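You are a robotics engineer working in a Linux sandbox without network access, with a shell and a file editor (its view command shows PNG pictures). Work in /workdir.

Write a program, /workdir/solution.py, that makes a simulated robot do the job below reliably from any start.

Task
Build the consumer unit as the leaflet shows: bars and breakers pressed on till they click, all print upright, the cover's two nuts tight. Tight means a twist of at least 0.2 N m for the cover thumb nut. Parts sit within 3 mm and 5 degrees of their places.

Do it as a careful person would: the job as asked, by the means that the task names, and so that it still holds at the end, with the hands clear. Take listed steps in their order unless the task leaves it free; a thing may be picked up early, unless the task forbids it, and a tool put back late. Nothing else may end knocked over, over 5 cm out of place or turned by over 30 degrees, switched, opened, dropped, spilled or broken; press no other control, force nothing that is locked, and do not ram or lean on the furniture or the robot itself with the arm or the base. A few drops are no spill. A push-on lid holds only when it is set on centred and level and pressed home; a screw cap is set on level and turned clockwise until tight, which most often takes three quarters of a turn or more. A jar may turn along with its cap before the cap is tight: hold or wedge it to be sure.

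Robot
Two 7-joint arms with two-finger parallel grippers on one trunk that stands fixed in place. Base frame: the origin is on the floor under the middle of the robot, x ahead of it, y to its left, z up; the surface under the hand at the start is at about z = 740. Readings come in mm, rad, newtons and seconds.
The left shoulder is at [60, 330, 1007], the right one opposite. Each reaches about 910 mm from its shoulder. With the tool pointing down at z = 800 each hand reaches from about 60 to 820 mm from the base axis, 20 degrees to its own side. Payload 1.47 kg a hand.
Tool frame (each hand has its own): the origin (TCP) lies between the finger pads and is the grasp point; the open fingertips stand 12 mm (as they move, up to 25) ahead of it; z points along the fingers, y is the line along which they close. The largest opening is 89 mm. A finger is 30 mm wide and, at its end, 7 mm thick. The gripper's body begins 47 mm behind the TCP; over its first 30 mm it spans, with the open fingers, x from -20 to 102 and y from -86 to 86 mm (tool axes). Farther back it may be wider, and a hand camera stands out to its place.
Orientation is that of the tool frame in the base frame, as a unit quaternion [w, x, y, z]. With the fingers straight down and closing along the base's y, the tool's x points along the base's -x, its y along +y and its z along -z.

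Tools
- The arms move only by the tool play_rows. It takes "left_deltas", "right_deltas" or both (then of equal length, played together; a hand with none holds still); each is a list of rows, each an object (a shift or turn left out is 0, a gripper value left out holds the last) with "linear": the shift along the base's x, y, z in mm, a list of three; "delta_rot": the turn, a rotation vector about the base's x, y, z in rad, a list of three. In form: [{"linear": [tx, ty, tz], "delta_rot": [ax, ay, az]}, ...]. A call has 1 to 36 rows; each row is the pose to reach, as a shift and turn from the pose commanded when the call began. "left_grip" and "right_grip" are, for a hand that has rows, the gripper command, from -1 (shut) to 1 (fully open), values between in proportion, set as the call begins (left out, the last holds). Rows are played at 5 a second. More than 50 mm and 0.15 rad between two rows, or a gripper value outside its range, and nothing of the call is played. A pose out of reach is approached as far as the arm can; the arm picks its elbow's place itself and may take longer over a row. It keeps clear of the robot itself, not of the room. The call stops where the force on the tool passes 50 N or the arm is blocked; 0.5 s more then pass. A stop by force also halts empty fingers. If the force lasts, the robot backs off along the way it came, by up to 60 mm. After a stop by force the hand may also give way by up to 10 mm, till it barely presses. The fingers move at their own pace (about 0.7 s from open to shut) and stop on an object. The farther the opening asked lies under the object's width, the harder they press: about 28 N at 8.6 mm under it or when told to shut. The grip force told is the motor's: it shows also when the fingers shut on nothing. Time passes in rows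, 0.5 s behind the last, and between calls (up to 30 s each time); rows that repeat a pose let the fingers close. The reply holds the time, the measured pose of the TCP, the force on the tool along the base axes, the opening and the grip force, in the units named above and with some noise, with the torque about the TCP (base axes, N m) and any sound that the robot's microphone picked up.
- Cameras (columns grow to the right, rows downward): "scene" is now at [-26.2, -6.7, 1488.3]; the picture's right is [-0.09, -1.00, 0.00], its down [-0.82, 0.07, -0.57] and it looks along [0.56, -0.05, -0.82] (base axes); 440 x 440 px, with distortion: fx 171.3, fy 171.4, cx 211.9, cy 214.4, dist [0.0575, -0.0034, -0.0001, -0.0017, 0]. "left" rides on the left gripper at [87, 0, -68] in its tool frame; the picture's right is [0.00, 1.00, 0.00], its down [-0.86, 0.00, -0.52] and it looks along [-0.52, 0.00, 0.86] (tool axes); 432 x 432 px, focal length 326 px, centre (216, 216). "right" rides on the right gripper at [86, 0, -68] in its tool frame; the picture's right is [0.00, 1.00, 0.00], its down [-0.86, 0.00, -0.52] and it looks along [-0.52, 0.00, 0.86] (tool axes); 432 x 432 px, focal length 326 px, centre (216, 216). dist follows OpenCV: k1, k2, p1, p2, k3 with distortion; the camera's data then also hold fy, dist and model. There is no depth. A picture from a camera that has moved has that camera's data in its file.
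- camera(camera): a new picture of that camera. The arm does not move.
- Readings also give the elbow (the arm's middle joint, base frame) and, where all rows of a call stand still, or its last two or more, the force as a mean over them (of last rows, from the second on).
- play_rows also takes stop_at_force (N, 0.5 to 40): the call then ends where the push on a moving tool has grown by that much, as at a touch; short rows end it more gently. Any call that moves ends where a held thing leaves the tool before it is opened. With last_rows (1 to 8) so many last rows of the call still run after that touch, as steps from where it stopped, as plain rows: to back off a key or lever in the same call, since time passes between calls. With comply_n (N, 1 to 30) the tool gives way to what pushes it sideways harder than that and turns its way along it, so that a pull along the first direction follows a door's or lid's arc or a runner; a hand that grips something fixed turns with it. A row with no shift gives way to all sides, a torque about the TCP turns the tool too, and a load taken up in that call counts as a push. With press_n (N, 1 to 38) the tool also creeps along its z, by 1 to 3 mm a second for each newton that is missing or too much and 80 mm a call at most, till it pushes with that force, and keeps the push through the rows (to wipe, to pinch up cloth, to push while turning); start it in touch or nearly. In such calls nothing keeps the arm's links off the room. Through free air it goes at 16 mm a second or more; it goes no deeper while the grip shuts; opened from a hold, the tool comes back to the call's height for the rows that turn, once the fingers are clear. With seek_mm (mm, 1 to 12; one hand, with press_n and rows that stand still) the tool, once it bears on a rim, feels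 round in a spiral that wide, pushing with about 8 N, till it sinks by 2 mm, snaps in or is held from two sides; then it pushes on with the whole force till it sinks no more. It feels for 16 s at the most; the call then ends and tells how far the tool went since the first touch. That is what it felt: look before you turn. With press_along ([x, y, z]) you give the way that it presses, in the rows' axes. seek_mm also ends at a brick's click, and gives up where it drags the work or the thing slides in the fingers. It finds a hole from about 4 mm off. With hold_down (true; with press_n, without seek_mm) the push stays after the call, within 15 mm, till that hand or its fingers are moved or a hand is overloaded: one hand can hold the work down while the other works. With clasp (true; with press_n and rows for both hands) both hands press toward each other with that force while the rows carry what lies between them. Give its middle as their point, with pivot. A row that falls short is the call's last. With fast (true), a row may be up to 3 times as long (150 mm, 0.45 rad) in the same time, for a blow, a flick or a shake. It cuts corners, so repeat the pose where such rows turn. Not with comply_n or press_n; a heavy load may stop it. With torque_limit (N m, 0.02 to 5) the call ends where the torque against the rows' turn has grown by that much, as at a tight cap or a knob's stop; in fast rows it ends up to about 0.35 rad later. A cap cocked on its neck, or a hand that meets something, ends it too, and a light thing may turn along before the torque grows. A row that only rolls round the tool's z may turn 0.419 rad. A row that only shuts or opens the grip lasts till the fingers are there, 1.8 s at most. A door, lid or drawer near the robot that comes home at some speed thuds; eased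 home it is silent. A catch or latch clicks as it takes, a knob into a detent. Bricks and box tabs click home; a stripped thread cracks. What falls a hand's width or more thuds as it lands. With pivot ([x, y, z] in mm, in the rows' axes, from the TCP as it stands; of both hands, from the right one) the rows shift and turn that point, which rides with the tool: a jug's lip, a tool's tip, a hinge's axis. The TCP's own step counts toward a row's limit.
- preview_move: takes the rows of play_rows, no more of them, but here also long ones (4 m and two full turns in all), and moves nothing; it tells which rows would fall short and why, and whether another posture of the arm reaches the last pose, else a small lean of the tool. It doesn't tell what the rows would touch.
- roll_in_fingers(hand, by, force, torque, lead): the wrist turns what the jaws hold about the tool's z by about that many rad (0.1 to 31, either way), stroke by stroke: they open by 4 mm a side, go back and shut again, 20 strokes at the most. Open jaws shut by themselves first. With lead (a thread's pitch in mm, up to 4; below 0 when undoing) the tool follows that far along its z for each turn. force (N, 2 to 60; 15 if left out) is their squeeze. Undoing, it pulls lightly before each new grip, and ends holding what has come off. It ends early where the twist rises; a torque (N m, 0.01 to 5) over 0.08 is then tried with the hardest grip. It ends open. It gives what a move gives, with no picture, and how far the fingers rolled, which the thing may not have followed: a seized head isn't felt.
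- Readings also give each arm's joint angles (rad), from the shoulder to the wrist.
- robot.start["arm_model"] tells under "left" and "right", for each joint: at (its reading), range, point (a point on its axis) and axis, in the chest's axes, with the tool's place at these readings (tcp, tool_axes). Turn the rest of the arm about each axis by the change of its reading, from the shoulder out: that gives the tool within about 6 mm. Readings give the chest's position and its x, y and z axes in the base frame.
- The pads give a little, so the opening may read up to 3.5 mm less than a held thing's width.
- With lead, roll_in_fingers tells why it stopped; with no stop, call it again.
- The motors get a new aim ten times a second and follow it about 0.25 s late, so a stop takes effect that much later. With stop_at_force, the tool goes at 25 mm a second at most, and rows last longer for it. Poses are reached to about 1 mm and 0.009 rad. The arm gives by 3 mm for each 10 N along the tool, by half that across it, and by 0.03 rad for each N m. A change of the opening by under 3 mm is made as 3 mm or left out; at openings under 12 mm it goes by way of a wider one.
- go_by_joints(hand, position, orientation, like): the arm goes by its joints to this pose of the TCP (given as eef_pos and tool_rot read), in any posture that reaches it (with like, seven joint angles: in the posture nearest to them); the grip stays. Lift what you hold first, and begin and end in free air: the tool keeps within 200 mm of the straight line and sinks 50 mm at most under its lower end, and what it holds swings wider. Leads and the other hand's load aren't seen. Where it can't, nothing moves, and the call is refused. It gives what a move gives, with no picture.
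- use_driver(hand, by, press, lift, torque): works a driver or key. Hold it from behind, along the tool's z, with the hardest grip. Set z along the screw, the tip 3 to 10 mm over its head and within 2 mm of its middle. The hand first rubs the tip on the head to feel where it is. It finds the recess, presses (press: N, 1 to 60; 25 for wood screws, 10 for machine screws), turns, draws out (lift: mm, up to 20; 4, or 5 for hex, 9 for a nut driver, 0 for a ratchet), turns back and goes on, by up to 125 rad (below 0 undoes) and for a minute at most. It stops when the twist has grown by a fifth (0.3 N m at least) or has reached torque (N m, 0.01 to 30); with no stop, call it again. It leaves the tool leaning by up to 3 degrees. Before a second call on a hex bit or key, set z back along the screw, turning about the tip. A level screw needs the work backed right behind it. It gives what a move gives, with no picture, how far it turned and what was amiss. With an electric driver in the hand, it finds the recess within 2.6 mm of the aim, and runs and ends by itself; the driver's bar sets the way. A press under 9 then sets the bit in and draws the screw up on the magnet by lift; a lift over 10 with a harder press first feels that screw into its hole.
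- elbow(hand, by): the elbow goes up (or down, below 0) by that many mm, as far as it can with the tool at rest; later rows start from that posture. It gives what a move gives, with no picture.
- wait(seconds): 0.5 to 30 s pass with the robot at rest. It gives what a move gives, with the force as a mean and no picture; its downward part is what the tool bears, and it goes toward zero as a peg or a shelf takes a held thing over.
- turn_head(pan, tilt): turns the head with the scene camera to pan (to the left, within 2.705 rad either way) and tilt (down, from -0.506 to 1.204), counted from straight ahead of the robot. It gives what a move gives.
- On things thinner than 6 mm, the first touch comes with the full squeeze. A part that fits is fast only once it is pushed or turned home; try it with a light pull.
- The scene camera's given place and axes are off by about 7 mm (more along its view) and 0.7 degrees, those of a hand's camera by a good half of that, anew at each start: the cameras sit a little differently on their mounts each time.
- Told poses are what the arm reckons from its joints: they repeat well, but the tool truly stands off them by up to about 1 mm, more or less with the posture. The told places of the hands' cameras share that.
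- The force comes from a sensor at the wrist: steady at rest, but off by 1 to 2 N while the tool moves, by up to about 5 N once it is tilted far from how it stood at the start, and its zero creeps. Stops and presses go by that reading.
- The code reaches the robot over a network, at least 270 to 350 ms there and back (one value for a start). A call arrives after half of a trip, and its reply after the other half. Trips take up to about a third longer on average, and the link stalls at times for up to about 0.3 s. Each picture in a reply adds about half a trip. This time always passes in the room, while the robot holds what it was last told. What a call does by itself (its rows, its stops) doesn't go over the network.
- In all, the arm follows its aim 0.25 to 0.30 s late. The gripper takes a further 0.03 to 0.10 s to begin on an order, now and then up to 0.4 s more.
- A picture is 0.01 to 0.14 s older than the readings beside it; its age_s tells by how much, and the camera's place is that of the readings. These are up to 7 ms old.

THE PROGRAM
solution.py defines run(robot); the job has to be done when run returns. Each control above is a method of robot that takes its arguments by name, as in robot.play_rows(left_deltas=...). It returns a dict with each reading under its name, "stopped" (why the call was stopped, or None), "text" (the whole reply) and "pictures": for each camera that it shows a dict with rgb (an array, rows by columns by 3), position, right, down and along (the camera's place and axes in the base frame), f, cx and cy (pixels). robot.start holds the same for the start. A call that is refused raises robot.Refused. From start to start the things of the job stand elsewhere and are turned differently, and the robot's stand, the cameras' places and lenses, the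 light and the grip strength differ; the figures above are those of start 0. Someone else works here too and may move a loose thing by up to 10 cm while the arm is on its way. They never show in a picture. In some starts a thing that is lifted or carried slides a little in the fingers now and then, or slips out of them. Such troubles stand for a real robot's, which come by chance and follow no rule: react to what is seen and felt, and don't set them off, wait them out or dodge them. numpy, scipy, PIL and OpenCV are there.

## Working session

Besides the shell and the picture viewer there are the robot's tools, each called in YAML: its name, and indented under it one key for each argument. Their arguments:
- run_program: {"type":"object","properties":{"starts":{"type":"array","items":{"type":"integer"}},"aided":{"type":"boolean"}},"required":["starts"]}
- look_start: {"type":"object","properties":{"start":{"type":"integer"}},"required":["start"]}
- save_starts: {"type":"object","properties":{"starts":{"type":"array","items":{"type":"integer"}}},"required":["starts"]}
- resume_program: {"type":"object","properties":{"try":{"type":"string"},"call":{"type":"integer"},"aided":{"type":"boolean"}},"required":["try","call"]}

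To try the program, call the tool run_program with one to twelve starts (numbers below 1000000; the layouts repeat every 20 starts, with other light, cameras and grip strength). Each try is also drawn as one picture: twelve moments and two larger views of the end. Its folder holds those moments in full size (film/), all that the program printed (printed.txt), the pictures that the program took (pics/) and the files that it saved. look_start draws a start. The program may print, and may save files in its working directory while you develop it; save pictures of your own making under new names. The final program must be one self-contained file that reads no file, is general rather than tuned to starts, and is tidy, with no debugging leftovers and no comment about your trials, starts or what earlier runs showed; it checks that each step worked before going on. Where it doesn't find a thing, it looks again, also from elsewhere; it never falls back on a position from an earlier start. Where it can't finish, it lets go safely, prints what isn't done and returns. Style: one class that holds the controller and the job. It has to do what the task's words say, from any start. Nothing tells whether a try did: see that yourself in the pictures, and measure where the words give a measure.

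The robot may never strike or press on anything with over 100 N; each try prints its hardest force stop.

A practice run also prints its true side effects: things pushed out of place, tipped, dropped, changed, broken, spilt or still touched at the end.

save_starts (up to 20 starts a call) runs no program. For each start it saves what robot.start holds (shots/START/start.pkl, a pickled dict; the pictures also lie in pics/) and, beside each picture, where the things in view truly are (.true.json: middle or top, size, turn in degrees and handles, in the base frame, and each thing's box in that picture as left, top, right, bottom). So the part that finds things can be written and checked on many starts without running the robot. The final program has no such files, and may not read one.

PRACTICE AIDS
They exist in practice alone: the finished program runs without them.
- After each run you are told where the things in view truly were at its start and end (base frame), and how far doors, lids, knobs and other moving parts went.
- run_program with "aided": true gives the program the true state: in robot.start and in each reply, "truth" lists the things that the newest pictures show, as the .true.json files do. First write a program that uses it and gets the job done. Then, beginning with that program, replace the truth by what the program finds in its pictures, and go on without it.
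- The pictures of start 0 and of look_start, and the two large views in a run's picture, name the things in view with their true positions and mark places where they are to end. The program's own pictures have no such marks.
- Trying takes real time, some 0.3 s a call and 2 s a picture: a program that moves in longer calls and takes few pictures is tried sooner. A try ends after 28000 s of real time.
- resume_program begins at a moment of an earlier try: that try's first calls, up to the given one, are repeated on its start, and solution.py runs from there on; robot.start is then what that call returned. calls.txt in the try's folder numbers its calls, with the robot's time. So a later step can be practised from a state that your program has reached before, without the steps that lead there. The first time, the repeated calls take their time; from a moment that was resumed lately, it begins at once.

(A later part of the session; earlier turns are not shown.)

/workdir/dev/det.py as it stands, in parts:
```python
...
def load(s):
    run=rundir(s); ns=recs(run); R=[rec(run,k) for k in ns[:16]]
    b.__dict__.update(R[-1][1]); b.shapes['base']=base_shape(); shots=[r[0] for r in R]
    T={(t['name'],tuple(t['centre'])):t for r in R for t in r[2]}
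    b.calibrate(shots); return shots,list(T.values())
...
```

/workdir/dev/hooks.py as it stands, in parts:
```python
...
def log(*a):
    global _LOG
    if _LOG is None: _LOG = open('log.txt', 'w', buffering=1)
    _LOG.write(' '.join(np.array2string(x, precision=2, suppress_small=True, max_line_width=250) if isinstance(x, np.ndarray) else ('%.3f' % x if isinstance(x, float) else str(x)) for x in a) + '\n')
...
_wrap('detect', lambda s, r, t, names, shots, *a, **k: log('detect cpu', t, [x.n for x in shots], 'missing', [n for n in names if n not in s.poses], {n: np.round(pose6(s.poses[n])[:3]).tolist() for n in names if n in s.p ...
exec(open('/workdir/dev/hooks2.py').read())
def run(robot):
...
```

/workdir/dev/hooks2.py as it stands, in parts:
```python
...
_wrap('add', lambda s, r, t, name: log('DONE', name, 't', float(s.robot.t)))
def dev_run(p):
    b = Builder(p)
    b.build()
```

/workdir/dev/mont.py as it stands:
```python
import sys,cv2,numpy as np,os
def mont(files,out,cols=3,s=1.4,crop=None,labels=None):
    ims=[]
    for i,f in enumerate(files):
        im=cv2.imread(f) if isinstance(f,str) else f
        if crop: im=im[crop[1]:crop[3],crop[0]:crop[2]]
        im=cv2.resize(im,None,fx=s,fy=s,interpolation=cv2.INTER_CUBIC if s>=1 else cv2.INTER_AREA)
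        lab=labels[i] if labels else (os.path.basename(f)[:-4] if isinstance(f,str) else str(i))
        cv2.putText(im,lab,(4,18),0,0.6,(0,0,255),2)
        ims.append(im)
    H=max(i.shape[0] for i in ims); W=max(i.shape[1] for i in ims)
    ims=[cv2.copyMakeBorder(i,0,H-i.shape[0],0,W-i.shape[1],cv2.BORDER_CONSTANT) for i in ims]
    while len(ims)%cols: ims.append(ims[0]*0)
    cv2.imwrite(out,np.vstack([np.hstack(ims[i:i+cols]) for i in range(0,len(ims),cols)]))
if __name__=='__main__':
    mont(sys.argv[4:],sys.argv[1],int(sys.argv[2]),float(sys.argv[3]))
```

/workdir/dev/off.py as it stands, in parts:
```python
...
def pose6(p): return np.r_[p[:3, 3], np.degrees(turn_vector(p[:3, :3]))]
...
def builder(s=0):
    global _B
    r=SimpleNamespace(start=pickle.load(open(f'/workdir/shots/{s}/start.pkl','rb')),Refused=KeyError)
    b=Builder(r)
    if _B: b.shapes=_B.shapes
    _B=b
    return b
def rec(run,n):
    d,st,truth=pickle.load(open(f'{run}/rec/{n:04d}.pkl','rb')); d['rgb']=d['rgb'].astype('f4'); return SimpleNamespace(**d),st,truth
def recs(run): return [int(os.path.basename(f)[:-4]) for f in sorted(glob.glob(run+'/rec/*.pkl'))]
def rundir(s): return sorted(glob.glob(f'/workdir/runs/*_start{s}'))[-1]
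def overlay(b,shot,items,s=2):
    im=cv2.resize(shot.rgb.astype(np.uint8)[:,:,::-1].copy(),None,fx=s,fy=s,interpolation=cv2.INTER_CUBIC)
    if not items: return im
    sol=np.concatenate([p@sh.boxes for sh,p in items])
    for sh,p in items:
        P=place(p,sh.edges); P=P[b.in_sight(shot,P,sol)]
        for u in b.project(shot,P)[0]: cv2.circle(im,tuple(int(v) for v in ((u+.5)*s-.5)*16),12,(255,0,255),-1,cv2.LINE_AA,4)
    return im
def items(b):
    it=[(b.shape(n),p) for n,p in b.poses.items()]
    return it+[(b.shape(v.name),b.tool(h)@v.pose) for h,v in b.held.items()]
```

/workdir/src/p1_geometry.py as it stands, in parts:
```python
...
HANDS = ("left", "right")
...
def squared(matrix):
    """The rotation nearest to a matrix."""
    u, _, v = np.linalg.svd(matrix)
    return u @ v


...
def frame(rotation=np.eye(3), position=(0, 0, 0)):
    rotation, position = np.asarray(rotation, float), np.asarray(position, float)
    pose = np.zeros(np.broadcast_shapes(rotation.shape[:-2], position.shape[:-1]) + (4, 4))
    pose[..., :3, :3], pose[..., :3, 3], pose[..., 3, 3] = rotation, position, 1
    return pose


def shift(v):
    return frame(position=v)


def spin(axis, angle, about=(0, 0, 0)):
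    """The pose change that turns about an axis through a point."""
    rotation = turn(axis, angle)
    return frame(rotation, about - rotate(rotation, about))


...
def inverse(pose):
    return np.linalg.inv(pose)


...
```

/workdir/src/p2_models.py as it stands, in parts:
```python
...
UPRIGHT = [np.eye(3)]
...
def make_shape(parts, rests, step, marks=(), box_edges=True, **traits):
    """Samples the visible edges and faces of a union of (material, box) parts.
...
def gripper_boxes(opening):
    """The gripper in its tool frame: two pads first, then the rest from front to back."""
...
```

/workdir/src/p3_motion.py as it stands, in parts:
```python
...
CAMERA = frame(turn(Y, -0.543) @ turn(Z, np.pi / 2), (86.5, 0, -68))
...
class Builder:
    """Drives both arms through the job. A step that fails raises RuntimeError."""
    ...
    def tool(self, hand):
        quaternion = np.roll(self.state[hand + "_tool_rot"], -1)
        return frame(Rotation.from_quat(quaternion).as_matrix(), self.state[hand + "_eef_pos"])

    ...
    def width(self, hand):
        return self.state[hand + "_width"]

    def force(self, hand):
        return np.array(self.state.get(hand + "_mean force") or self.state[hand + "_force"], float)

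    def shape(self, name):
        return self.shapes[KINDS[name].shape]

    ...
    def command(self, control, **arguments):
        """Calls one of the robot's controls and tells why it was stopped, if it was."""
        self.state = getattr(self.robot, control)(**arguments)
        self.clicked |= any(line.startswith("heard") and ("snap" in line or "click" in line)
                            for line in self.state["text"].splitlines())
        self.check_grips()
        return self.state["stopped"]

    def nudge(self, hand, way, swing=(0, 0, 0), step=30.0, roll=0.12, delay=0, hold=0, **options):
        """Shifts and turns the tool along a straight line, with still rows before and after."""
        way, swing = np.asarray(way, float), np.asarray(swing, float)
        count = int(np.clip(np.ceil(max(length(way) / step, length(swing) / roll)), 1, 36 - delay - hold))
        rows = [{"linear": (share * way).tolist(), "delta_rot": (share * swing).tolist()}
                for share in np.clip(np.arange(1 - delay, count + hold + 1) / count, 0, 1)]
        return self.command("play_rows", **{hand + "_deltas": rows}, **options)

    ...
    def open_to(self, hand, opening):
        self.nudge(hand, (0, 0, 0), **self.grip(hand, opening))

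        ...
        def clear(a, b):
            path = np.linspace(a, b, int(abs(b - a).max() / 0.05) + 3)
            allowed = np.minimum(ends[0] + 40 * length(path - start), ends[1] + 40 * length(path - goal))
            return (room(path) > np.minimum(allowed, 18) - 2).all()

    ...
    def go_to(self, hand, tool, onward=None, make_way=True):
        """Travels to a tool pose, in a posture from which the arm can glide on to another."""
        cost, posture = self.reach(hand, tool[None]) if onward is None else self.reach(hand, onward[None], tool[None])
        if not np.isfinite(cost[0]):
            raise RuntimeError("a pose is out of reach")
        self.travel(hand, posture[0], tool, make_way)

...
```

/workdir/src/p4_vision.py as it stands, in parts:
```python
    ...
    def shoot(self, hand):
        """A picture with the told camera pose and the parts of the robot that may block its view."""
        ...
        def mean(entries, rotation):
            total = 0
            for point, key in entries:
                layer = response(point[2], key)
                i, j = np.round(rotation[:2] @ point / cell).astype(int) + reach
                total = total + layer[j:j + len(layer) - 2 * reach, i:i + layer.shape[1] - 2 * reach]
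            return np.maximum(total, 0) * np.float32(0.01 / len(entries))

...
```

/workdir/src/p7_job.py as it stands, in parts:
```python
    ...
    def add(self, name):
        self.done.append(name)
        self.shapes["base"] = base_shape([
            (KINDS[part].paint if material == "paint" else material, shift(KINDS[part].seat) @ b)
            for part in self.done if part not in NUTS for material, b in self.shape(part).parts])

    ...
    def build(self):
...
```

```bash
cd /workdir && grep -v " go_b\| shot" runs/014_start47/log.txt | cut -c1-200 | sed -n '14,100p'
```

```text
  #48 t102 l play 14x [ -0.3  -1.1 -68.2] [0.004 0.001 0.002] stop_at_force=7 -> [317.4, -203.5, 774.4] F [0.1, -0.2, -0.1] T [0.03, 0.03, 0.01] w 27.600  
  #49 t104 l play 1x [0. 0. 0.] [0. 0. 0.] left_grip=-1.0 -> [317.3, -203.5, 774.4] F [0.16, -0.28, 0.2] T [0.08, 0.01, -0.01] w 12.000  
  #50 t106 l play 7x [ 0.  0. 92.] [0. 0. 0.]  -> [317.0, -203.7, 866.9] F [-0.1, -0.3, -1.0] T [0.05, 0.0, 0.0] w 12.000  
    measure busbar score 0.455 share 0.735 moved [-0.05 -0.47 -0.22 -0.1  -1.13 -0.09] cpu 0.008
== pass_on @51 left ['busbar']
 -- seat left
    measure busbar score 0.555 share 0.739 moved [ 0.2   0.03  0.32  0.04 -0.09 -0.03] cpu 0.009
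    measure base score 0.731 share 0.538 moved [ 0.59  0.52  0.    0.    0.   -0.03] cpu 0.015
  #54 t114 l play 16x [  0.4   0.5 -77.4] [ 0.005  0.003 -0.004] stop_at_force=7 -> [508.3, -190.9, 789.0] F [-0.1, 0.1, -0.8] T [-0.01, 0.0, 0.0] w 12.000  
    measure busbar score 0.545 share 0.732 moved [-0.05  0.16  0.81  0.02  0.17 -0.01] cpu 0.008
    measure base score 0.653 share 0.288 moved [ 0.38 -0.04  0.    0.    0.   -0.04] cpu 0.010
  #56 t116 l play 2x [ 0.4  0.1 -0.2] [-0.005 -0.004  0.003]  -> [509.0, -191.2, 789.6] F [0.1, 0.2, -0.8] T [-0.03, 0.02, 0.0] w 12.000  
  #57 t117 l play 2x [-0.1  0.4 -0.7] [-0.002  0.003  0.004]  -> [508.9, -191.0, 788.2] F [0.0, -0.1, -1.0] T [0.03, 0.01, 0.0] w 12.000  
  #58 t118 l play 2x [-0.1  0.2  0.4] [ 0.004  0.002 -0.004]  -> [509.0, -190.5, 789.4] F [0.0, 0.2, -0.8] T [-0.02, 0.01, 0.01] w 12.000  
  #59 t120 l play 2x [-0.1 -0.2 -0.6] [-0.003 -0.004 -0.002]  -> [508.6, -190.5, 788.1] F [-0.2, 0.0, -0.9] T [0.0, -0.01, 0.0] w 12.000  
  #60 t121 l play 2x [ 0.2 -0.2  0.5] [0.004 0.002 0.004]  -> [508.8, -190.7, 788.9] F [-0.1, -0.1, -0.7] T [0.02, -0.01, 0.0] w 12.000  
  #61 t123 l play 5x [  0.   -0.1 -14.2] [-0.003  0.004 -0.003] stop_at_force=5 -> [509.2, -190.8, 778.8] F [0.1, -0.1, 0.2] T [0.04, 0.14, -0.01] w 12.000  stopped in row 5 (left hand): the force on 
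 -- press left [ 508.82 -190.75  776.71]
  #62 t124 l play 3x [-0.2  0.  -3. ] [0. 0. 0.]  -> [509.3, -190.9, 778.7] F [-0.83, 1.23, 3.78] T [0.11, 0.21, -0.06] w 12.000  
  #63 t126 l play 3x [-0.3  0.2 -3. ] [0. 0. 0.]  -> [509.2, -190.9, 778.7] F [-0.24, 0.76, 6.9] T [0.15, 0.29, -0.04] w 12.000  
  #64 t127 l play 3x [-0.2  0.1 -3. ] [0. 0. 0.]  -> [509.3, -191.0, 778.6] F [-1.75, 2.45, 10.97] T [0.21, 0.33, -0.09] w 12.000  
  #65 t129 l play 3x [-0.4  0.3 -3. ] [0. 0. 0.]  -> [509.3, -191.1, 778.6] F [-3.84, 4.93, 15.33] T [0.23, 0.35, -0.13] w 12.000  
  #66 t130 l play 3x [-0.5  0.6 -3. ] [0. 0. 0.]  -> [509.3, -191.1, 778.5] F [-3.95, 5.16, 18.55] T [0.15, 0.34, -0.01] w 12.000  
  #67 t132 l play 3x [-0.5  0.6 -3. ] [0. 0. 0.]  -> [508.5, -190.9, 777.5] F [-5.49, 7.33, 22.21] T [0.18, 0.42, -0.01] w 12.000  heard: snap
 -- ease_off left
  #68 t133 l play 4x [-0.6  0.9  6.9] [0. 0. 0.]  -> [508.5, -190.8, 777.5] F [1.66, -1.45, 10.57] T [0.06, 0.26, 0.01] w 12.000  
  #69 t135 l play 3x [ 0.2 -0.2  3.4] [0. 0. 0.]  -> [508.5, -190.8, 777.5] F [2.53, -1.56, 7.09] T [-0.02, 0.29, -0.06] w 12.000  
  #70 t136 l play 3x [ 0.3 -0.2  2.3] [0. 0. 0.]  -> [508.5, -190.8, 777.5] F [2.39, -2.44, 3.46] T [-0.09, 0.12, -0.02] w 12.000  
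  #71 t138 l play 3x [ 0.3 -0.3  1.2] [0. 0. 0.]  -> [508.5, -190.8, 777.5] F [3.02, -3.24, 2.03] T [-0.07, 0.12, -0.02] w 12.000  
  #72 t139 l play 3x [ 0.4 -0.4  0.8] [0. 0. 0.]  -> [508.5, -190.8, 777.5] F [1.7, -2.73, 1.34] T [-0.1, 0.08, -0.01] w 12.000  
  #73 t140 l play 1x [0. 0. 0.] [0. 0. 0.] left_grip=-0.62 -> [507.5, -189.6, 774.9] F [0.42, -0.75, 0.27] T [0.02, 0.01, 0.01] w 17.300  
  #74 t142 l play 6x [ 0.  0. 89.] [0. 0. 0.]  -> [507.4, -189.2, 864.6] F [-0.2, -0.1, 0.0] T [0.0, -0.02, 0.0] w 17.300  
 -- confirm left busbar
    measure base score 0.736 share 0.556 moved [-0.39 -0.3   0.    0.    0.    0.07] cpu 0.016
    measure busbar score 0.706 share 1.000 moved [ 0.11  0.41  0.   -0.   -0.    0.06] cpu 0.010
    measure busbar score 0.712 share 1.000 moved [-0.24 -0.23  0.59 -0.95 -0.09 -0.06] cpu 0.010
DONE busbar t 142.500
== pick @75 earth bar []
    plan left w 80.000 lean 0.000 tip [ 0.   0.  14.5] cpu 1.148
  #76 t146 l play 1x [0. 0. 0.] [0. 0. 0.] left_grip=1.0 -> [507.4, -189.1, 864.2] F [-0.06, -0.06, -0.14] T [-0.01, 0.0, -0.01] w 88.700  
    measure base score 0.000 share 0.000 moved [ 1.31  0.72  0.   -0.    0.    0.45] cpu 0.006
    measure hob breaker score 0.369 share 0.528 moved [-0.    0.35 -0.65 -0.18 -0.   -0.  ] cpu 0.006
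    measure earth bar score 0.524 share 1.000 moved [-0.67 -0.   -0.91  0.   -0.04 -0.  ] cpu 0.005
  #79 t150 l play 1x [ 0.8  0.5 -7.6] [-0.     0.004  0.001]  -> [270.8, -58.2, 831.0] F [0.0, 0.0, -0.2] T [-0.01, 0.0, 0.01] w 88.700  
  #80 t154 l play 14x [  0.1   0.4 -68.9] [-0.002  0.002  0.001] stop_at_force=7 -> [271.6, -57.8, 761.6] F [-0.2, 0.1, -0.1] T [-0.03, -0.01, 0.01] w 88.700  
  #81 t156 l play 1x [0. 0. 0.] [0. 0. 0.] left_grip=-1.0 -> [271.3, -58.1, 762.0] F [-0.2, -0.06, -0.02] T [0.01, 0.0, 0.0] w 80.000  
  #82 t158 l play 7x [ 0.  0. 92.] [0. 0. 0.]  -> [271.1, -57.1, 853.4] F [-0.1, -0.3, -0.7] T [0.04, -0.01, 0.02] w 80.000  
    measure earth bar score 0.453 share 0.820 moved [-0.06  0.09  1.55  1.31  0.29 -0.31] cpu 0.026
== pass_on @83 left ['earth bar']
 -- hand_over left
  #84 t161 r play 1x [0. 0. 0.] [0. 0. 0.] right_grip=-0.42 -> [360.0, -469.5, 1039.9] F [0.35, 0.2, -0.5] T [0.0, 0.06, 0.0] w 26.000  
    measure earth bar score 0.353 share 0.919 moved [-2.88 -0.25 -2.21 -1.27 -0.43  0.  ] cpu 0.091
  #88 t168 r play 1x [-1.   7.5 -5.8] [-0.023  0.004 -0.001]  -> [458.2, 127.8, 976.8] F [0.1, 0.6, -0.5] T [-0.03, 0.0, -0.02] w 26.000  
  #89 t172 r play 15x [ 14.6  24.8 -63.9] [ 0.004  0.001 -0.   ] stop_at_force=7 -> [471.9, 152.7, 913.3] F [0.2, 0.5, -0.6] T [-0.03, 0.02, 0.0] w 26.000  
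  #90 t173 r play 1x [0. 0. 0.] [0. 0. 0.] right_grip=-1.0 -> [472.0, 152.7, 913.4] F [0.46, 0.81, -0.43] T [-0.04, 0.14, 0.12] w 14.100  
  #91 t175 l play 1x [0. 0. 0.] [0. 0. 0.] left_grip=1.0 -> [486.1, 170.6, 902.8] F [0.0, 0.12, -0.46] T [-0.04, 0.02, 0.04] w 88.700  
  #92 t176 l play 3x [32.9 60.7 31.9] [0. 0. 0.]  -> [518.8, 231.0, 935.2] F [0.5, 0.0, -0.5] T [-0.06, 0.07, -0.04] w 88.700  
    measure earth bar score 0.404 share 0.763 moved [ 0.14 -0.45 -2.88  0.07 -7.09 -0.2 ] cpu 0.067
== pass_on @93 right ['earth bar']
 -- seat right
    measure earth bar score 0.324 share 0.741 moved [-7.76  0.53  0.31 -0.43  2.8   0.23] cpu 0.091
    measure base score 0.570 share 0.604 moved [-2.4  -0.15  0.   -0.    0.    0.06] cpu 0.018
  #97 t183 r play 2x [ 3.2  0.7 -0.4] [ 0.019 -0.045  0.   ]  -> [539.8, -65.9, 867.4] F [0.5, 0.5, -0.6] T [-0.06, 0.1, 0.0] w 14.100  
  #98 t184 r play 2x [ 1.  -0.7  0.1] [ 0.001 -0.001  0.001]  -> [541.4, -66.9, 867.7] F [0.4, 0.4, -0.8] T [-0.04, 0.08, 0.01] w 14.100  
  #99 t189 r play 16x [ -0.4   0.1 -77.2] [ 0.002 -0.001  0.001] stop_at_force=7 -> [541.2, -66.7, 789.9] F [0.3, 0.4, -0.3] T [-0.04, 0.06, 0.0] w 14.100  
    measure earth bar score 0.217 share 0.688 moved [ 3.77 -0.29 -1.31  0.03 -2.1  -0.07] cpu 0.099
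    measure base score 0.458 share 0.278 moved [-0.19 -0.06  0.   -0.   -0.    0.02] cpu 0.013
  #101 t190 r play 2x [-2.8 -0.5  1.7] [-0.007  0.035  0.003]  -> [538.4, -67.4, 791.7] F [0.4, 0.4, -0.7] T [-0.04, 0.08, 0.01] w 14.100  
  #102 t192 r play 2x [ 0.   0.2 -0.1] [-0.006  0.002 -0.004]  -> [538.4, -67.3, 791.4] F [0.4, 0.3, -0.5] T [-0.02, 0.08, 0.0] w 14.100  
  #103 t193 r play 5x [  0.    0.1 -13.8] [ 0.002  0.002 -0.006] stop_at_force=5 -> [538.9, -66.8, 789.3] F [0.5, 0.7, 0.2] T [-0.04, 0.05, 0.02] w 14.100  stopped in row 4 (right hand): the force on 
 -- press right [538.4  -67.16 779.58]
  #104 t195 r play 3x [-0.2 -0.2 -3. ] [0. 0. 0.]  -> [539.0, -66.8, 789.4] F [-0.23, -0.85, 4.29] T [-0.03, -0.07, -0.03] w 14.100  
  #105 t196 r play 3x [-0.3 -0.3 -3. ] [0. 0. 0.]  -> [539.5, -66.5, 788.9] F [-2.06, -0.82, 8.72] T [-0.02, -0.16, -0.02] w 14.100  
  #106 t198 r play 3x [-0.7 -0.4 -3. ] [0. 0. 0.]  -> [539.7, -66.3, 788.5] F [-2.78, -1.6, 11.92] T [-0.04, -0.23, -0.06] w 14.100  
  #107 t199 r play 3x [-0.9 -0.6 -3. ] [0. 0. 0.]  -> [539.1, -66.6, 786.1] F [-3.03, -1.54, 13.46] T [0.04, -0.29, -0.03] w 14.100  
  #108 t201 r play 3x [-0.6 -0.4 -3. ] [0. 0. 0.]  -> [538.1, -67.0, 783.1] F [-3.06, -1.77, 13.22] T [0.05, -0.27, -0.03] w 14.100  
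  #109 t202 r play 3x [-0.1 -0.2 -3. ] [0. 0. 0.]  -> [538.0, -66.6, 779.7] F [-2.96, -1.51, 13.11] T [0.02, -0.29, -0.02] w 14.100  
  #110 t204 r play 3x [-0.1 -0.4 -3. ] [0. 0. 0.]  -> [537.7, -67.1, 777.7] F [-4.22, -0.45, 14.59] T [-0.02, -0.17, -0.01] w 14.100  
  #111 t205 r play 3x [-0.  -0.1 -3. ] [0. 0. 0.]  -> [537.7, -67.1, 777.7] F [-6.12, -1.45, 19.76] T [-0.05, -0.03, -0.01] w 14.100  
  #112 t207 r play 3x [-0.2 -0.2 -3. ] [0. 0. 0.]  -> [537.8, -67.1, 777.7] F [-8.47, -2.78, 25.5] T [-0.17, 0.06, 0.01] w 14.100  
  #113 t208 r play 3x [-0.4 -0.3 -3. ] [0. 0. 0.]  -> [537.9, -67.0, 777.6] F [-8.93, -3.8, 30.53] T [-0.11, 0.25, -0.02] w 14.100  
  #114 t210 r play 3x [-0.5 -0.4 -3. ] [0. 0. 0.]  -> [537.9, -67.0, 777.6] F [-10.87, -3.81, 35.63] T [-0.2, 0.33, -0.02] w 14.100  
  #115 t211 r play 3x [-0.6 -0.4 -3. ] [0. 0. 0.]  -> [538.6, -66.7, 776.2] F [-9.74, -4.1, 37.34] T [-0.19, 0.4, -0.01] w 14.100  
  #116 t212 r play 3x [-0.9 -0.6 -2.7] [0. 0. 0.]  -> [538.9, -67.0, 774.6] F [-8.47, -2.89, 37.83] T [-0.2, 0.39, -0.01] w 14.100  
  #117 t214 r play 3x [-1.  -0.3 -2.6] [0. 0. 0.]  -> [539.1, -66.7, 772.6] F [-5.55, -1.63, 37.49] T [-0.17, 0.33, -0.01] w 14.100  
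  #118 t215 r play 3x [-0.8 -0.4 -2.7] [0. 0. 0.]  -> [539.5, -66.6, 771.1] F [-4.74, -1.78, 38.88] T [-0.17, 0.33, 0.03] w 14.100  
  #119 t217 r play 3x [-1.  -0.4 -2.2] [0. 0. 0.]  -> [539.3, -66.6, 769.5] F [-3.29, -0.51, 39.16] T [-0.22, 0.37, 0.06] w 14.100  
```

```bash
cd /workdir/dev && cat t4.py && cat > t7.py <<'E'
from off import *
b=builder(); ims=[]
for s,n,crop in ((45,49,(150,20,270,432)),(47,51,(150,20,270,432)),(45,92,(150,120,270,432)),(47,93,(150,120,270,432))):
    shot,st,truth=rec(rundir(s),n); b.__dict__.update(st)
    it=[(b.shape(v.name),b.tool(h)@v.pose) for h,v in b.held.items()]
    im=overlay(b,shot,it,4); ims.append(im[crop[1]*4:crop[3]*4,crop[0]*4:crop[2]*4])
    print([t for t in truth if 'bar' in t['name']])
mont(ims,'/tmp/m.png',4,1)
E
python t7.py
```

```text
from off import *
import collections
b=builder()
def load(run):
    st=pickle.load(open(run+'/state.pkl','rb')); b.__dict__.update(st)
    return [rec(run,n)[0] for n in recs(run)]
def residuals(shape,pose,shots,others,acc):
    P,W=place(pose,shape.edges),rotate(pose[:3,:3],shape.edge_ways)
    sol=np.concatenate([others,pose@shape.boxes])
    for sh in shots:
        seen=b.in_sight(sh,P,sol)
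        if seen.sum()<5: continue
        r,o,w=b.edge_equations(sh,P[seen],W[seen],2); r=r@pose[:3,:3]
        for i,rr,oo,ww in zip(np.flatnonzero(seen),r,o,w):
            e,d=shape.edges[i],shape.edge_ways[i]; k=abs(d).argmax()
            if abs(d[k])>.999 and i>=getattr(shape,'nm',0): key=('xyz'[k],)+tuple(np.round(np.delete(e,k),1).tolist())
            else: key=('ring',round(abs(e[1])))
            acc[key].append((*rr,oo,ww))
def report(acc,minn=150):
    for key in sorted(acc,key=str):
        A=np.array(acc[key]); 
        if len(A)<minn: continue
        x=np.zeros(3)
        for it in range(5):
            w=A[:,4]/(1+((A[:,3]-A[:,:3]@x)/.5)**2)**2
            x=np.linalg.solve((A[:,:3].T*w)@A[:,:3]+np.eye(3)*1,(A[:,:3].T*w)@A[:,3])
        print(key,len(A),'found %.2f'%(w.mean()),x)
if __name__=='__main__':
    acc=collections.defaultdict(list)
    for run in sorted(glob.glob('/workdir/runs/013_*')):
        shots=load(run); b.shapes['base'].nm=192
        residuals(b.shapes['base'],b.poses['base'],shots[8:],b.solids('base'),acc)
        Z_=[]
        for sh in shots:
            if b.in_sight(sh,place(b.poses['base'],b.shapes['base'].edges),b.solids()).sum()>300:
                c=b.camera(sh); p=b.fit(b.shapes['base'],b.poses['base'],[sh],b.solids('base'),(9,9,9,.1,.1,.1),reaches=(3,2,2))
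                Z_.append(np.round((p[:3,3]-b.poses['base'][:3,3])@c[:3,:3],1).tolist())
        if run[-1] in '12': print(Z_)
    report(acc,500)
[{'name': 'neutral terminal bar', 'centre': [376.0, 94.0, 747.0], 'size': [80.0, 14.0, 27.0], 'yaw': 75.0, 'tilt': 90, 'foot_top_z': [740.0, 754.0]}, {'name': 'earth terminal bar', 'centre': [396.0, -261.0, 747.0], 'size': [80.0, 14.0, 27.0], 'yaw': -165.0, 'tilt': 90, 'foot_top_z': [740.0, 754.0]}, {'name': 'insulated busbar', 'centre': [383.0, -46.0, 846.0], 'size': [160.0, 12.0, 27.0], 'yaw': -103.0, 'tilt': 0, 'foot_top_z': [833.0, 860.0]}]
[{'name': 'neutral terminal bar', 'centre': [254.0, -230.0, 747.0], 'size': [80.0, 14.0, 27.0], 'yaw': 83.0, 'tilt': 90, 'foot_top_z': [740.0, 754.0]}, {'name': 'earth terminal bar', 'centre': [272.0, -58.0, 747.0], 'size': [80.0, 14.0, 27.0], 'yaw': -89.0, 'tilt': 90, 'foot_top_z': [740.0, 754.0]}, {'name': 'insulated busbar', 'centre': [318.0, -202.0, 846.0], 'size': [160.0, 12.0, 27.0], 'yaw': -109.0, 'tilt': 0, 'foot_top_z': [832.0, 860.0]}]
[{'name': 'neutral terminal bar', 'centre': [376.0, 94.0, 747.0], 'size': [80.0, 14.0, 27.0], 'yaw': 75.0, 'tilt': 90, 'foot_top_z': [740.0, 754.0]}, {'name': 'earth terminal bar', 'centre': [478.0, 158.0, 896.0], 'size': [80.0, 14.0, 27.0], 'yaw': -29.0, 'tilt': 25, 'foot_top_z': [881.0, 911.0]}, {'name': 'insulated busbar', 'centre': [500.0, -72.0, 757.0], 'size': [160.0, 12.0, 27.0], 'yaw': -86.0, 'tilt': 0, 'foot_top_z': [743.0, 770.0]}]
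[{'name': 'neutral terminal bar', 'centre': [254.0, -230.0, 747.0], 'size': [80.0, 14.0, 27.0], 'yaw': 83.0, 'tilt': 90, 'foot_top_z': [740.0, 754.0]}, {'name': 'earth terminal bar', 'centre': [480.0, 159.0, 896.0], 'size': [80.0, 14.0, 27.0], 'yaw': -29.0, 'tilt': 25, 'foot_top_z': [880.0, 911.0]}, {'name': 'insulated busbar', 'centre': [510.0, -190.0, 757.0], 'size': [160.0, 12.0, 27.0], 'yaw': -167.0, 'tilt': 0, 'foot_top_z': [743.0, 770.0]}]
```

View /tmp/m.png

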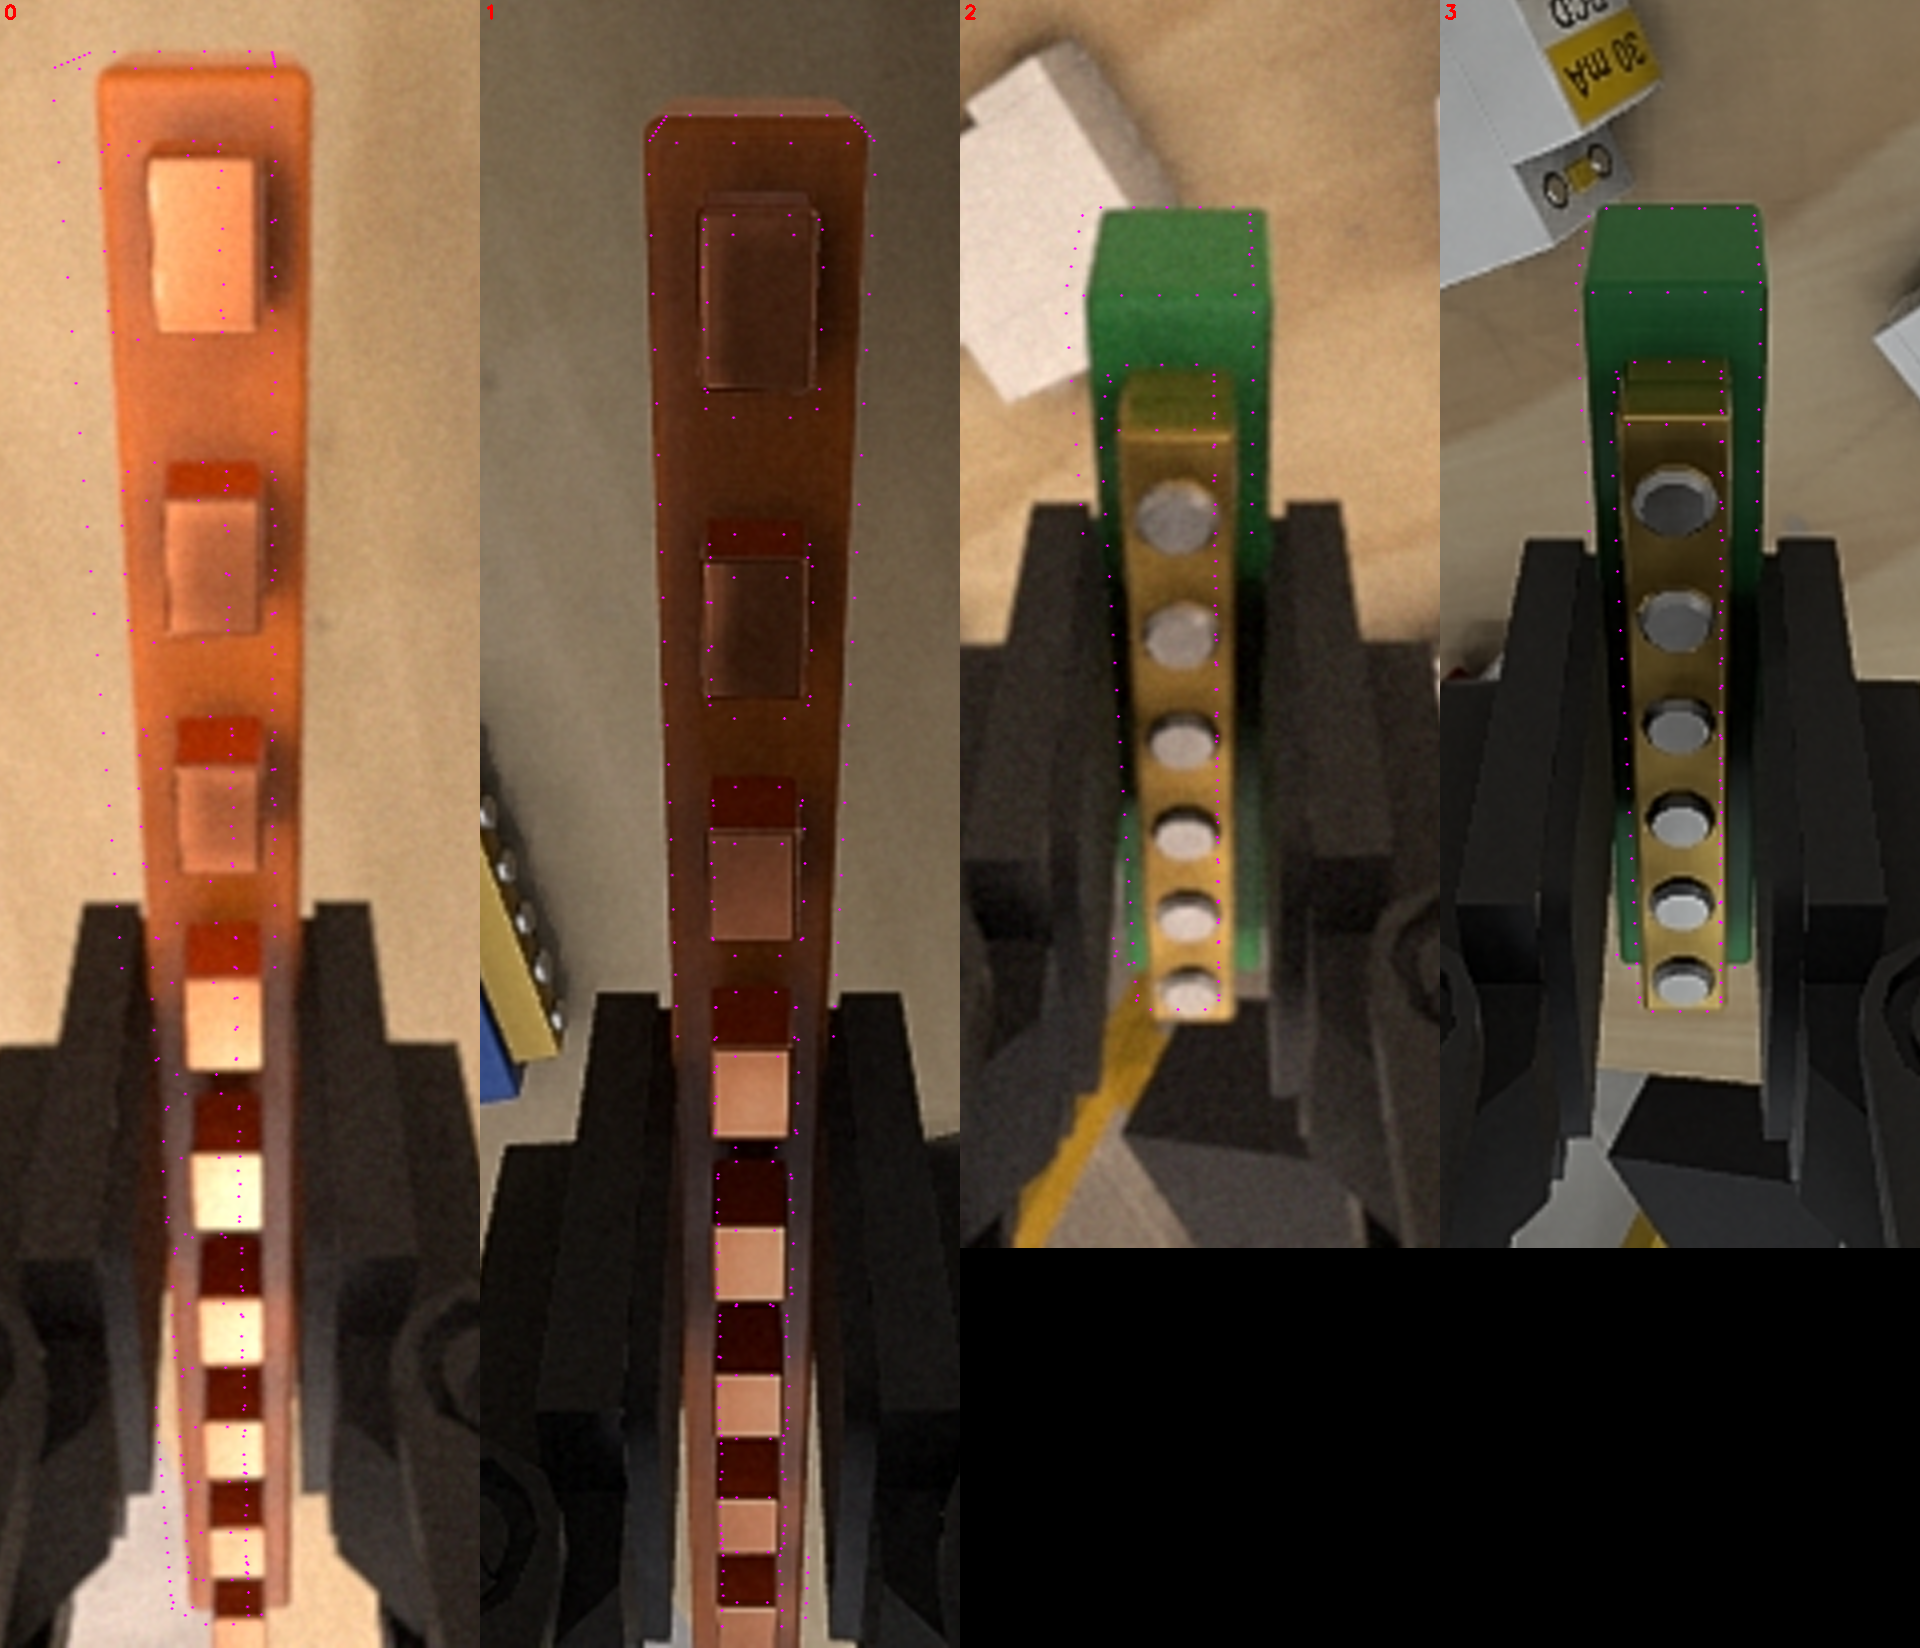

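```bash
cd /workdir/dev && cat > t8.py <<'E'
from off import *
b=builder(); ims=[]
def fshape(op):
    bx=gripper_boxes(op)[:4]
    return make_shape([("black",x) for x in bx],UPRIGHT,1.5)
for s,n,crop in ((47,36,(0,230,432,432)),(47,87,(108,230,324,432)),(47,78,(0,230,432,432)),(47,75,(108,230,324,432))):
    ns=recs(rundir(s)); n=min(ns,key=lambda k:abs(k-n))
    shot,st,truth=rec(rundir(s),n); b.__dict__.update(st); b.mount=rec(rundir(s),ns[-1])[1]['mount']
    shot.blockers=shot.blockers[8:]; shot.rgb=(shot.rgb/255)**0.5*255
    w=b.width(shot.hand); print(n,shot.hand,w)
    im=overlay(b,shot,[(fshape(w),b.tool(shot.hand))],3); ims.append(im[crop[1]*3:crop[3]*3,crop[0]*3:crop[2]*3])
cv2.imwrite('/tmp/m.png',np.vstack([np.hstack(ims[:2]),np.hstack(ims[2:])]))
E
python t8.py
```

```text
34 left 88.7
87 right 26.0
78 left 88.7
75 left 17.3
```

View /tmp/m.png

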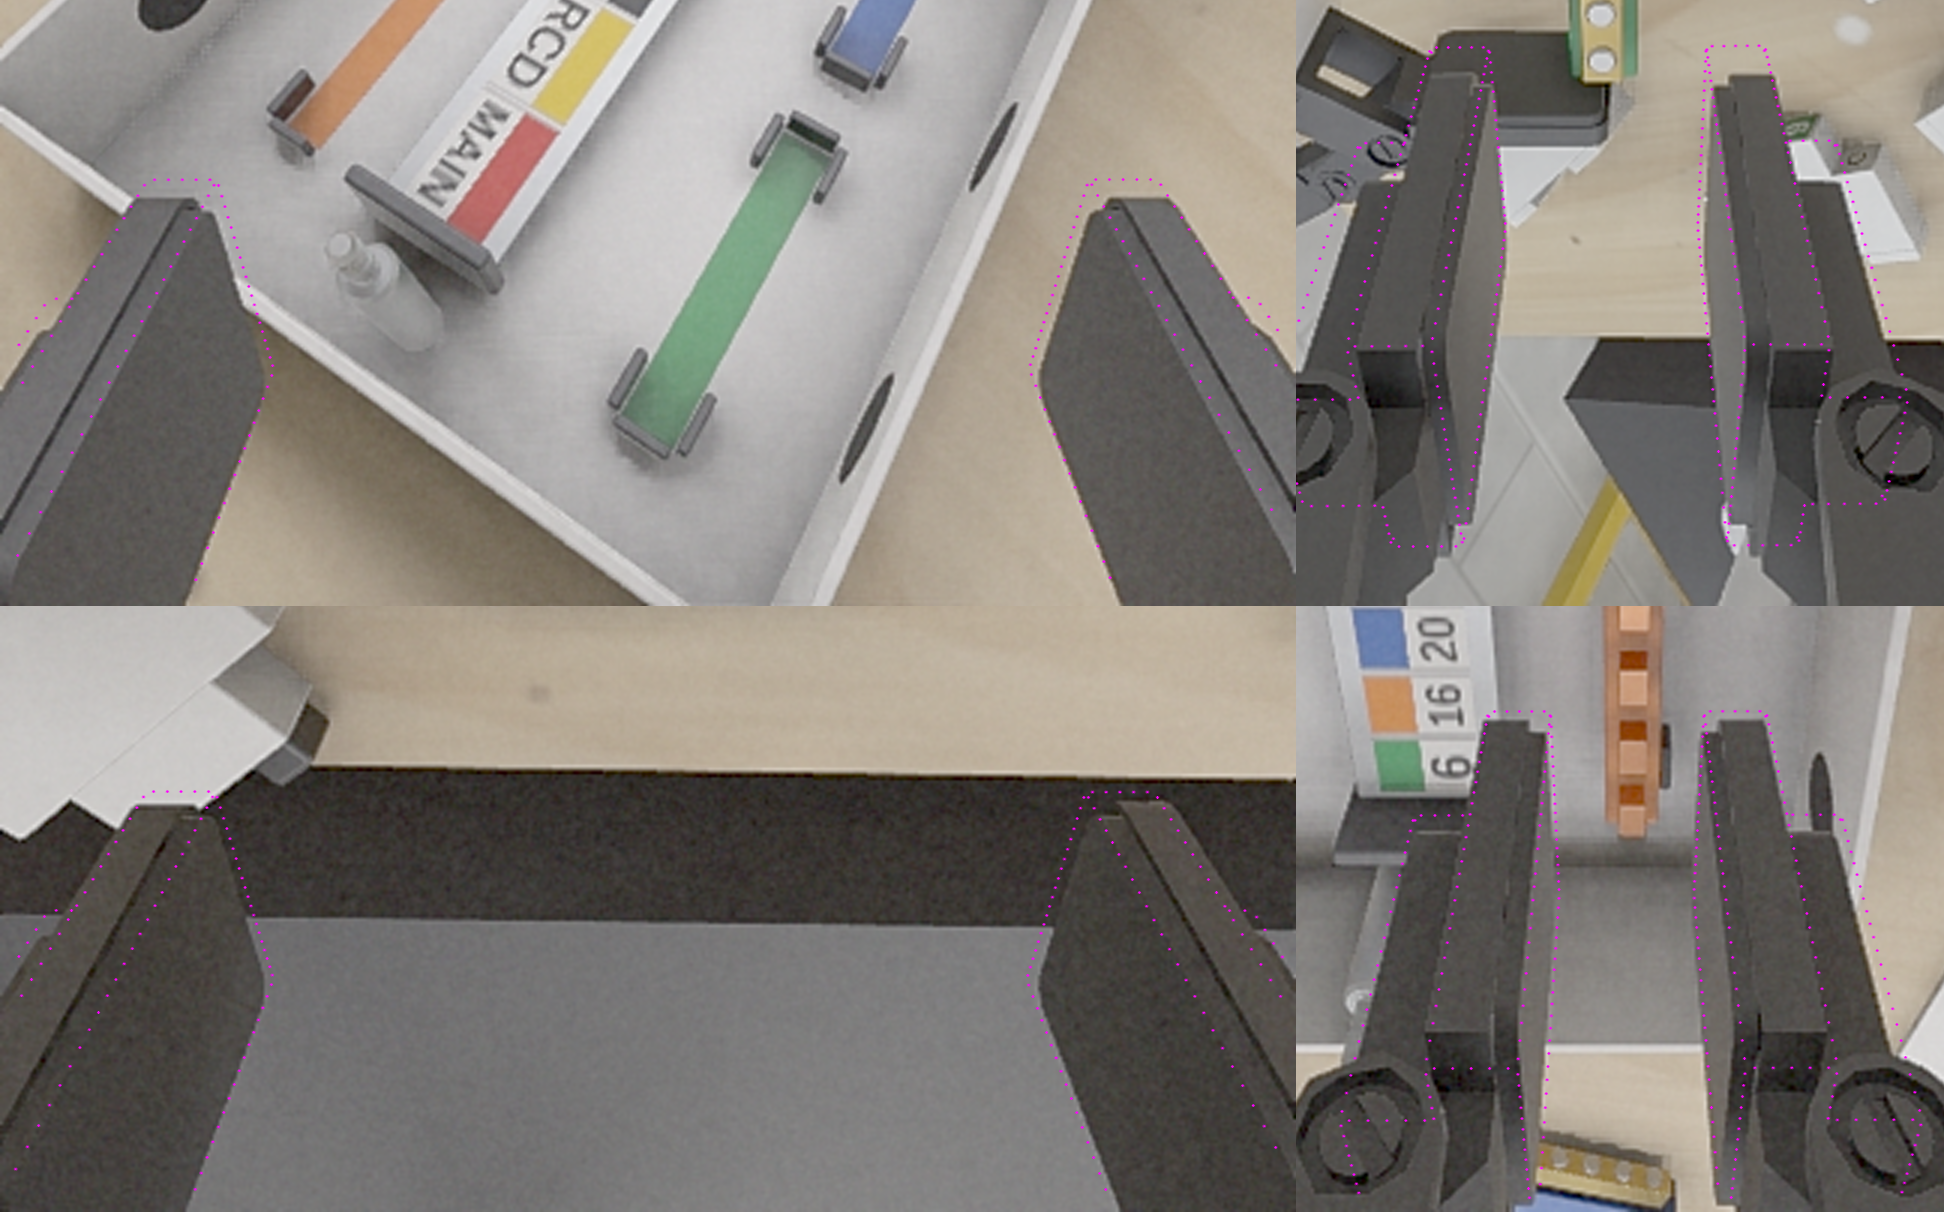

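```bash
cd /workdir/dev && cat > t9.py <<'E'
from off import *
b=builder()
for s in (40,45,47):
  for h in HANDS:
    A=[]
    for n in recs(rundir(s)):
        shot,st,truth=rec(rundir(s),n); b.__dict__.update(st)
        if shot.hand==h: A.append(pose6(inverse(CAMERA)@inverse(b.tool(h))@shot.told))
    A=np.array(A); print(s,h,len(A),A.mean(0),A.std(0),abs(A-A.mean(0)).max(0))
print(b.state['left_tool_rot'],b.state['left_eef_pos'],shot.told.tolist())
for s in range(0,20,4):
    st=pickle.load(open(f'/workdir/shots/{s}/start.pkl','rb')); b.state=st
    for h in HANDS:
        p=st['pictures'][h]; T=frame(squared(np.stack([p[k] for k in('right','down','along')],1)),p['position']); print(s,h,pose6(inverse(CAMERA)@inverse(b.tool(h))@T),p['f'],p['cx'],p['cy'])
print({k:v for k,v in p.items() if k!='rgb'})
E
python t9.py
```

```text
40 left 23 [ 0.19 -0.34  0.88  0.01 -0.   -0.04] [0.28 0.41 0.35 0.1  0.09 0.06] [0.88 1.13 0.84 0.2  0.17 0.12]
40 right 17 [-0.13  0.08  0.34 -0.05 -0.06 -0.06] [0.63 0.48 0.44 0.13 0.11 0.05] [1.53 0.94 1.04 0.2  0.21 0.13]
45 left 10 [ 0.16 -0.22  0.96 -0.01 -0.01 -0.03] [0.16 0.41 0.25 0.07 0.06 0.05] [0.39 0.77 0.45 0.11 0.09 0.12]
45 right 18 [ 0.25 -0.29  0.37 -0.02  0.01 -0.04] [0.39 0.61 0.33 0.07 0.08 0.07] [0.82 0.87 0.6  0.14 0.18 0.17]
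47 left 15 [ 0.16 -0.47  1.25 -0.14 -0.02  0.05] [0.4  0.43 0.41 0.1  0.11 0.06] [1.04 0.63 0.92 0.23 0.24 0.11]
47 right 13 [ 0.65  0.14  0.35 -0.11 -0.01  0.06] [0.53 0.46 0.39 0.09 0.08 0.07] [1.41 1.22 0.63 0.19 0.19 0.12]
[-0.002, 0.969, 0.246, 0.0] [360.1, 470.0, 1038.7] [[0.23512752622297145, -0.7686954387384196, -0.5948296973714535, 629.4], [-0.9719355140857073, -0.19067794285117617, -0.1377798191644778, -46.3], [-0.007510184499637868, 0.610531935751761, -0.7919560294334463, 926.0], [0.0, 0.0, 0.0, 1.0]]
0 left [ 0.07 -0.91  0.74 -0.01 -0.05 -0.05] 325.8 216.0 216.0
0 right [ 0.   -0.89 -0.07 -0.   -0.03 -0.08] 325.8 216.0 216.0
4 left [-0.2  -0.83  1.37  0.01 -0.02 -0.04] 325.8 216.0 216.0
4 right [-0.74 -1.18 -0.04 -0.04  0.01 -0.02] 325.8 216.0 216.0
8 left [ 0.   -0.57  0.94 -0.07 -0.03  0.03] 325.8 216.0 216.0
8 right [ 0.27  0.2   0.51 -0.07 -0.01  0.11] 325.8 216.0 216.0
12 left [ 0.27 -0.86  1.23 -0.09  0.01 -0.1 ] 325.8 216.0 216.0
12 right [-0.92 -1.27  0.17 -0.09  0.05 -0.1 ] 325.8 216.0 216.0
16 left [ 0.1  -0.48  0.99 -0.    0.11  0.  ] 325.8 216.0 216.0
16 right [ 0.9   0.37  0.61  0.02  0.09 -0.07] 325.8 216.0 216.0
{'position': array([ 276.7, -286.7, 1160.2]), 'right': array([-0.,  1.,  0.]), 'down': array([0.86, 0.  , 0.52]), 'along': array([ 0.52,  0.  , -0.86]), 'f': 325.8, 'cx': 216.0, 'cy': 216.0, 'age_s': 0.029}
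```

```bash
cd /workdir/dev && cat > hooks3.py <<'E'
def dev_run(p):
    b = restore(p, '014_start45', 49)
    h='right'
    def rel():
        s=b.shoot(h); log('rel', pose6(inverse(CAMERA)@inverse(b.tool(h))@s.told), s.told[:3,3], b.tool(h)[:3,3])
    rel(); rel()
    b.command('wait',seconds=1); rel(); b.command('wait',seconds=1); rel()
    f0=b.force(h)
    b.nudge(h,-11*Z,stop_at_force=4,step=3)
    b.nudge(h,0*Z,hold=10,press_n=12,comply_n=1.5)
    b.nudge(h,0*Z,hold=15,press_n=30,comply_n=1.5)
    b.nudge(h,0*Z,hold=10,press_n=1,comply_n=1.5)
    b.held.clear()
    b.open_to(h,17); b.nudge(h,70*Z); rel(); b.command('wait',seconds=1); rel()
    for k in range(3):
        T=spin(Z,k*1.0,b.tool(h)[:3,3])@shift((-60*k,-50*k,100))@b.tool(h)
        b.go_to(h,T); rel(); rel(); b.command('wait',seconds=1); rel()
E
python - <<'E'
s=open('/workdir/dev/hooks2.py').read()
s=s[:s.index('def dev_run')]+'''def restore(p, run, n):
    """a Builder in the state that a run's newest snapshot up to call n holds"""
    import glob
    start = p.start; p.start = _pickle.load(open('/workdir/shots/0/start.pkl', 'rb'))
    b = Builder(p); p.start = start
    f = [f for f in sorted(glob.glob('/workdir/runs/%s/snap/*.pkl' % run)) if int(f[-8:-4]) <= n][-1]
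    b.__dict__.update(_pickle.load(open(f, 'rb'))); b.state = start; p.n = n
    done, b.done = b.done, []
    for d in done: b.add(d)
    return b
def dev_run(p):
    Builder(p).build()
if _os.path.exists('/workdir/dev/hooks3.py'): exec(open('/workdir/dev/hooks3.py').read())
'''
open('/workdir/dev/hooks2.py','w').write(s)
E
sed -n 56,60p ../runs/014_start45/calls.txt | cut -c1-200
```

```text
56 124.6 s camera
57 126.1 s play_rows
58 127.5 s play_rows
59 129.4 s play_rows
60 130.9 s play_rows
```

resume_program:
  try: "014_start45"
  call: 58
  aided: true

```text
start 45: the program ran to its end; ended at 173 s after 30 calls; force stops 0; side effects: none; picture: runs/015_start45/film.png
truly, at the start (base frame, mm): consumer unit base middle [556.0, -68.0, 776.0], turned -86.0 degrees; consumer unit cover middle [478.0, -458.0, 750.0], turned -8.0 degrees; neutral terminal bar middle [376.0, 94.0, 747.0], turned 75.0 degrees; earth terminal bar middle [396.0, -261.0, 747.0], turned -165.0 degrees; insulated busbar middle [382.0, -45.0, 753.0], turned -103.0 degrees; main switch module middle [475.0, 130.0, 758.0], turned -19.0 degrees; earth leakage module middle [713.0, 124.0, 758.0], turned -179.0 degrees; hob breaker module middle [408.0, 429.0, 749.0], turned 7.0 degrees; oven breaker module middle [340.0, 242.0, 749.0], turned -178.0 degrees; socket breaker module middle [638.0, 240.0, 749.0], turned -129.0 degrees; fridge breaker module middle [492.0, 281.0, 749.0], turned -173.0 degrees; light breaker module middle [612.0, 126.0, 749.0], turned -78.0 degrees; cover thumb nut middle [539.0, -282.0, 748.0], turned -135.0 degrees; cover thumb nut middle [700.0, -283.0, 748.0], turned -1.0 degrees
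truly, at the end (base frame, mm): consumer unit base middle [553.0, -69.0, 776.0], turned -86.0 degrees; consumer unit cover middle [478.0, -458.0, 750.0], turned -8.0 degrees; neutral terminal bar middle [376.0, 94.0, 747.0], turned 75.0 degrees; earth terminal bar middle [396.0, -261.0, 747.0], turned -165.0 degrees; insulated busbar middle [497.0, -73.0, 757.0], turned -86.0 degrees; main switch module middle [475.0, 130.0, 758.0], turned -19.0 degrees; earth leakage module middle [713.0, 124.0, 758.0], turned -179.0 degrees; hob breaker module middle [408.0, 429.0, 749.0], turned 7.0 degrees; oven breaker module middle [340.0, 242.0, 749.0], turned -178.0 degrees; socket breaker module middle [638.0, 240.0, 749.0], turned -129.0 degrees; fridge breaker module middle [492.0, 281.0, 749.0], turned -173.0 degrees; light breaker module middle [612.0, 126.0, 749.0], turned -78.0 degrees; cover thumb nut middle [539.0, -282.0, 748.0], turned -135.0 degrees; cover thumb nut middle [700.0, -283.0, 748.0], turned -1.0 degrees; leaflet middle [884.0, -118.0, 873.0], turned -94.0 degrees
```

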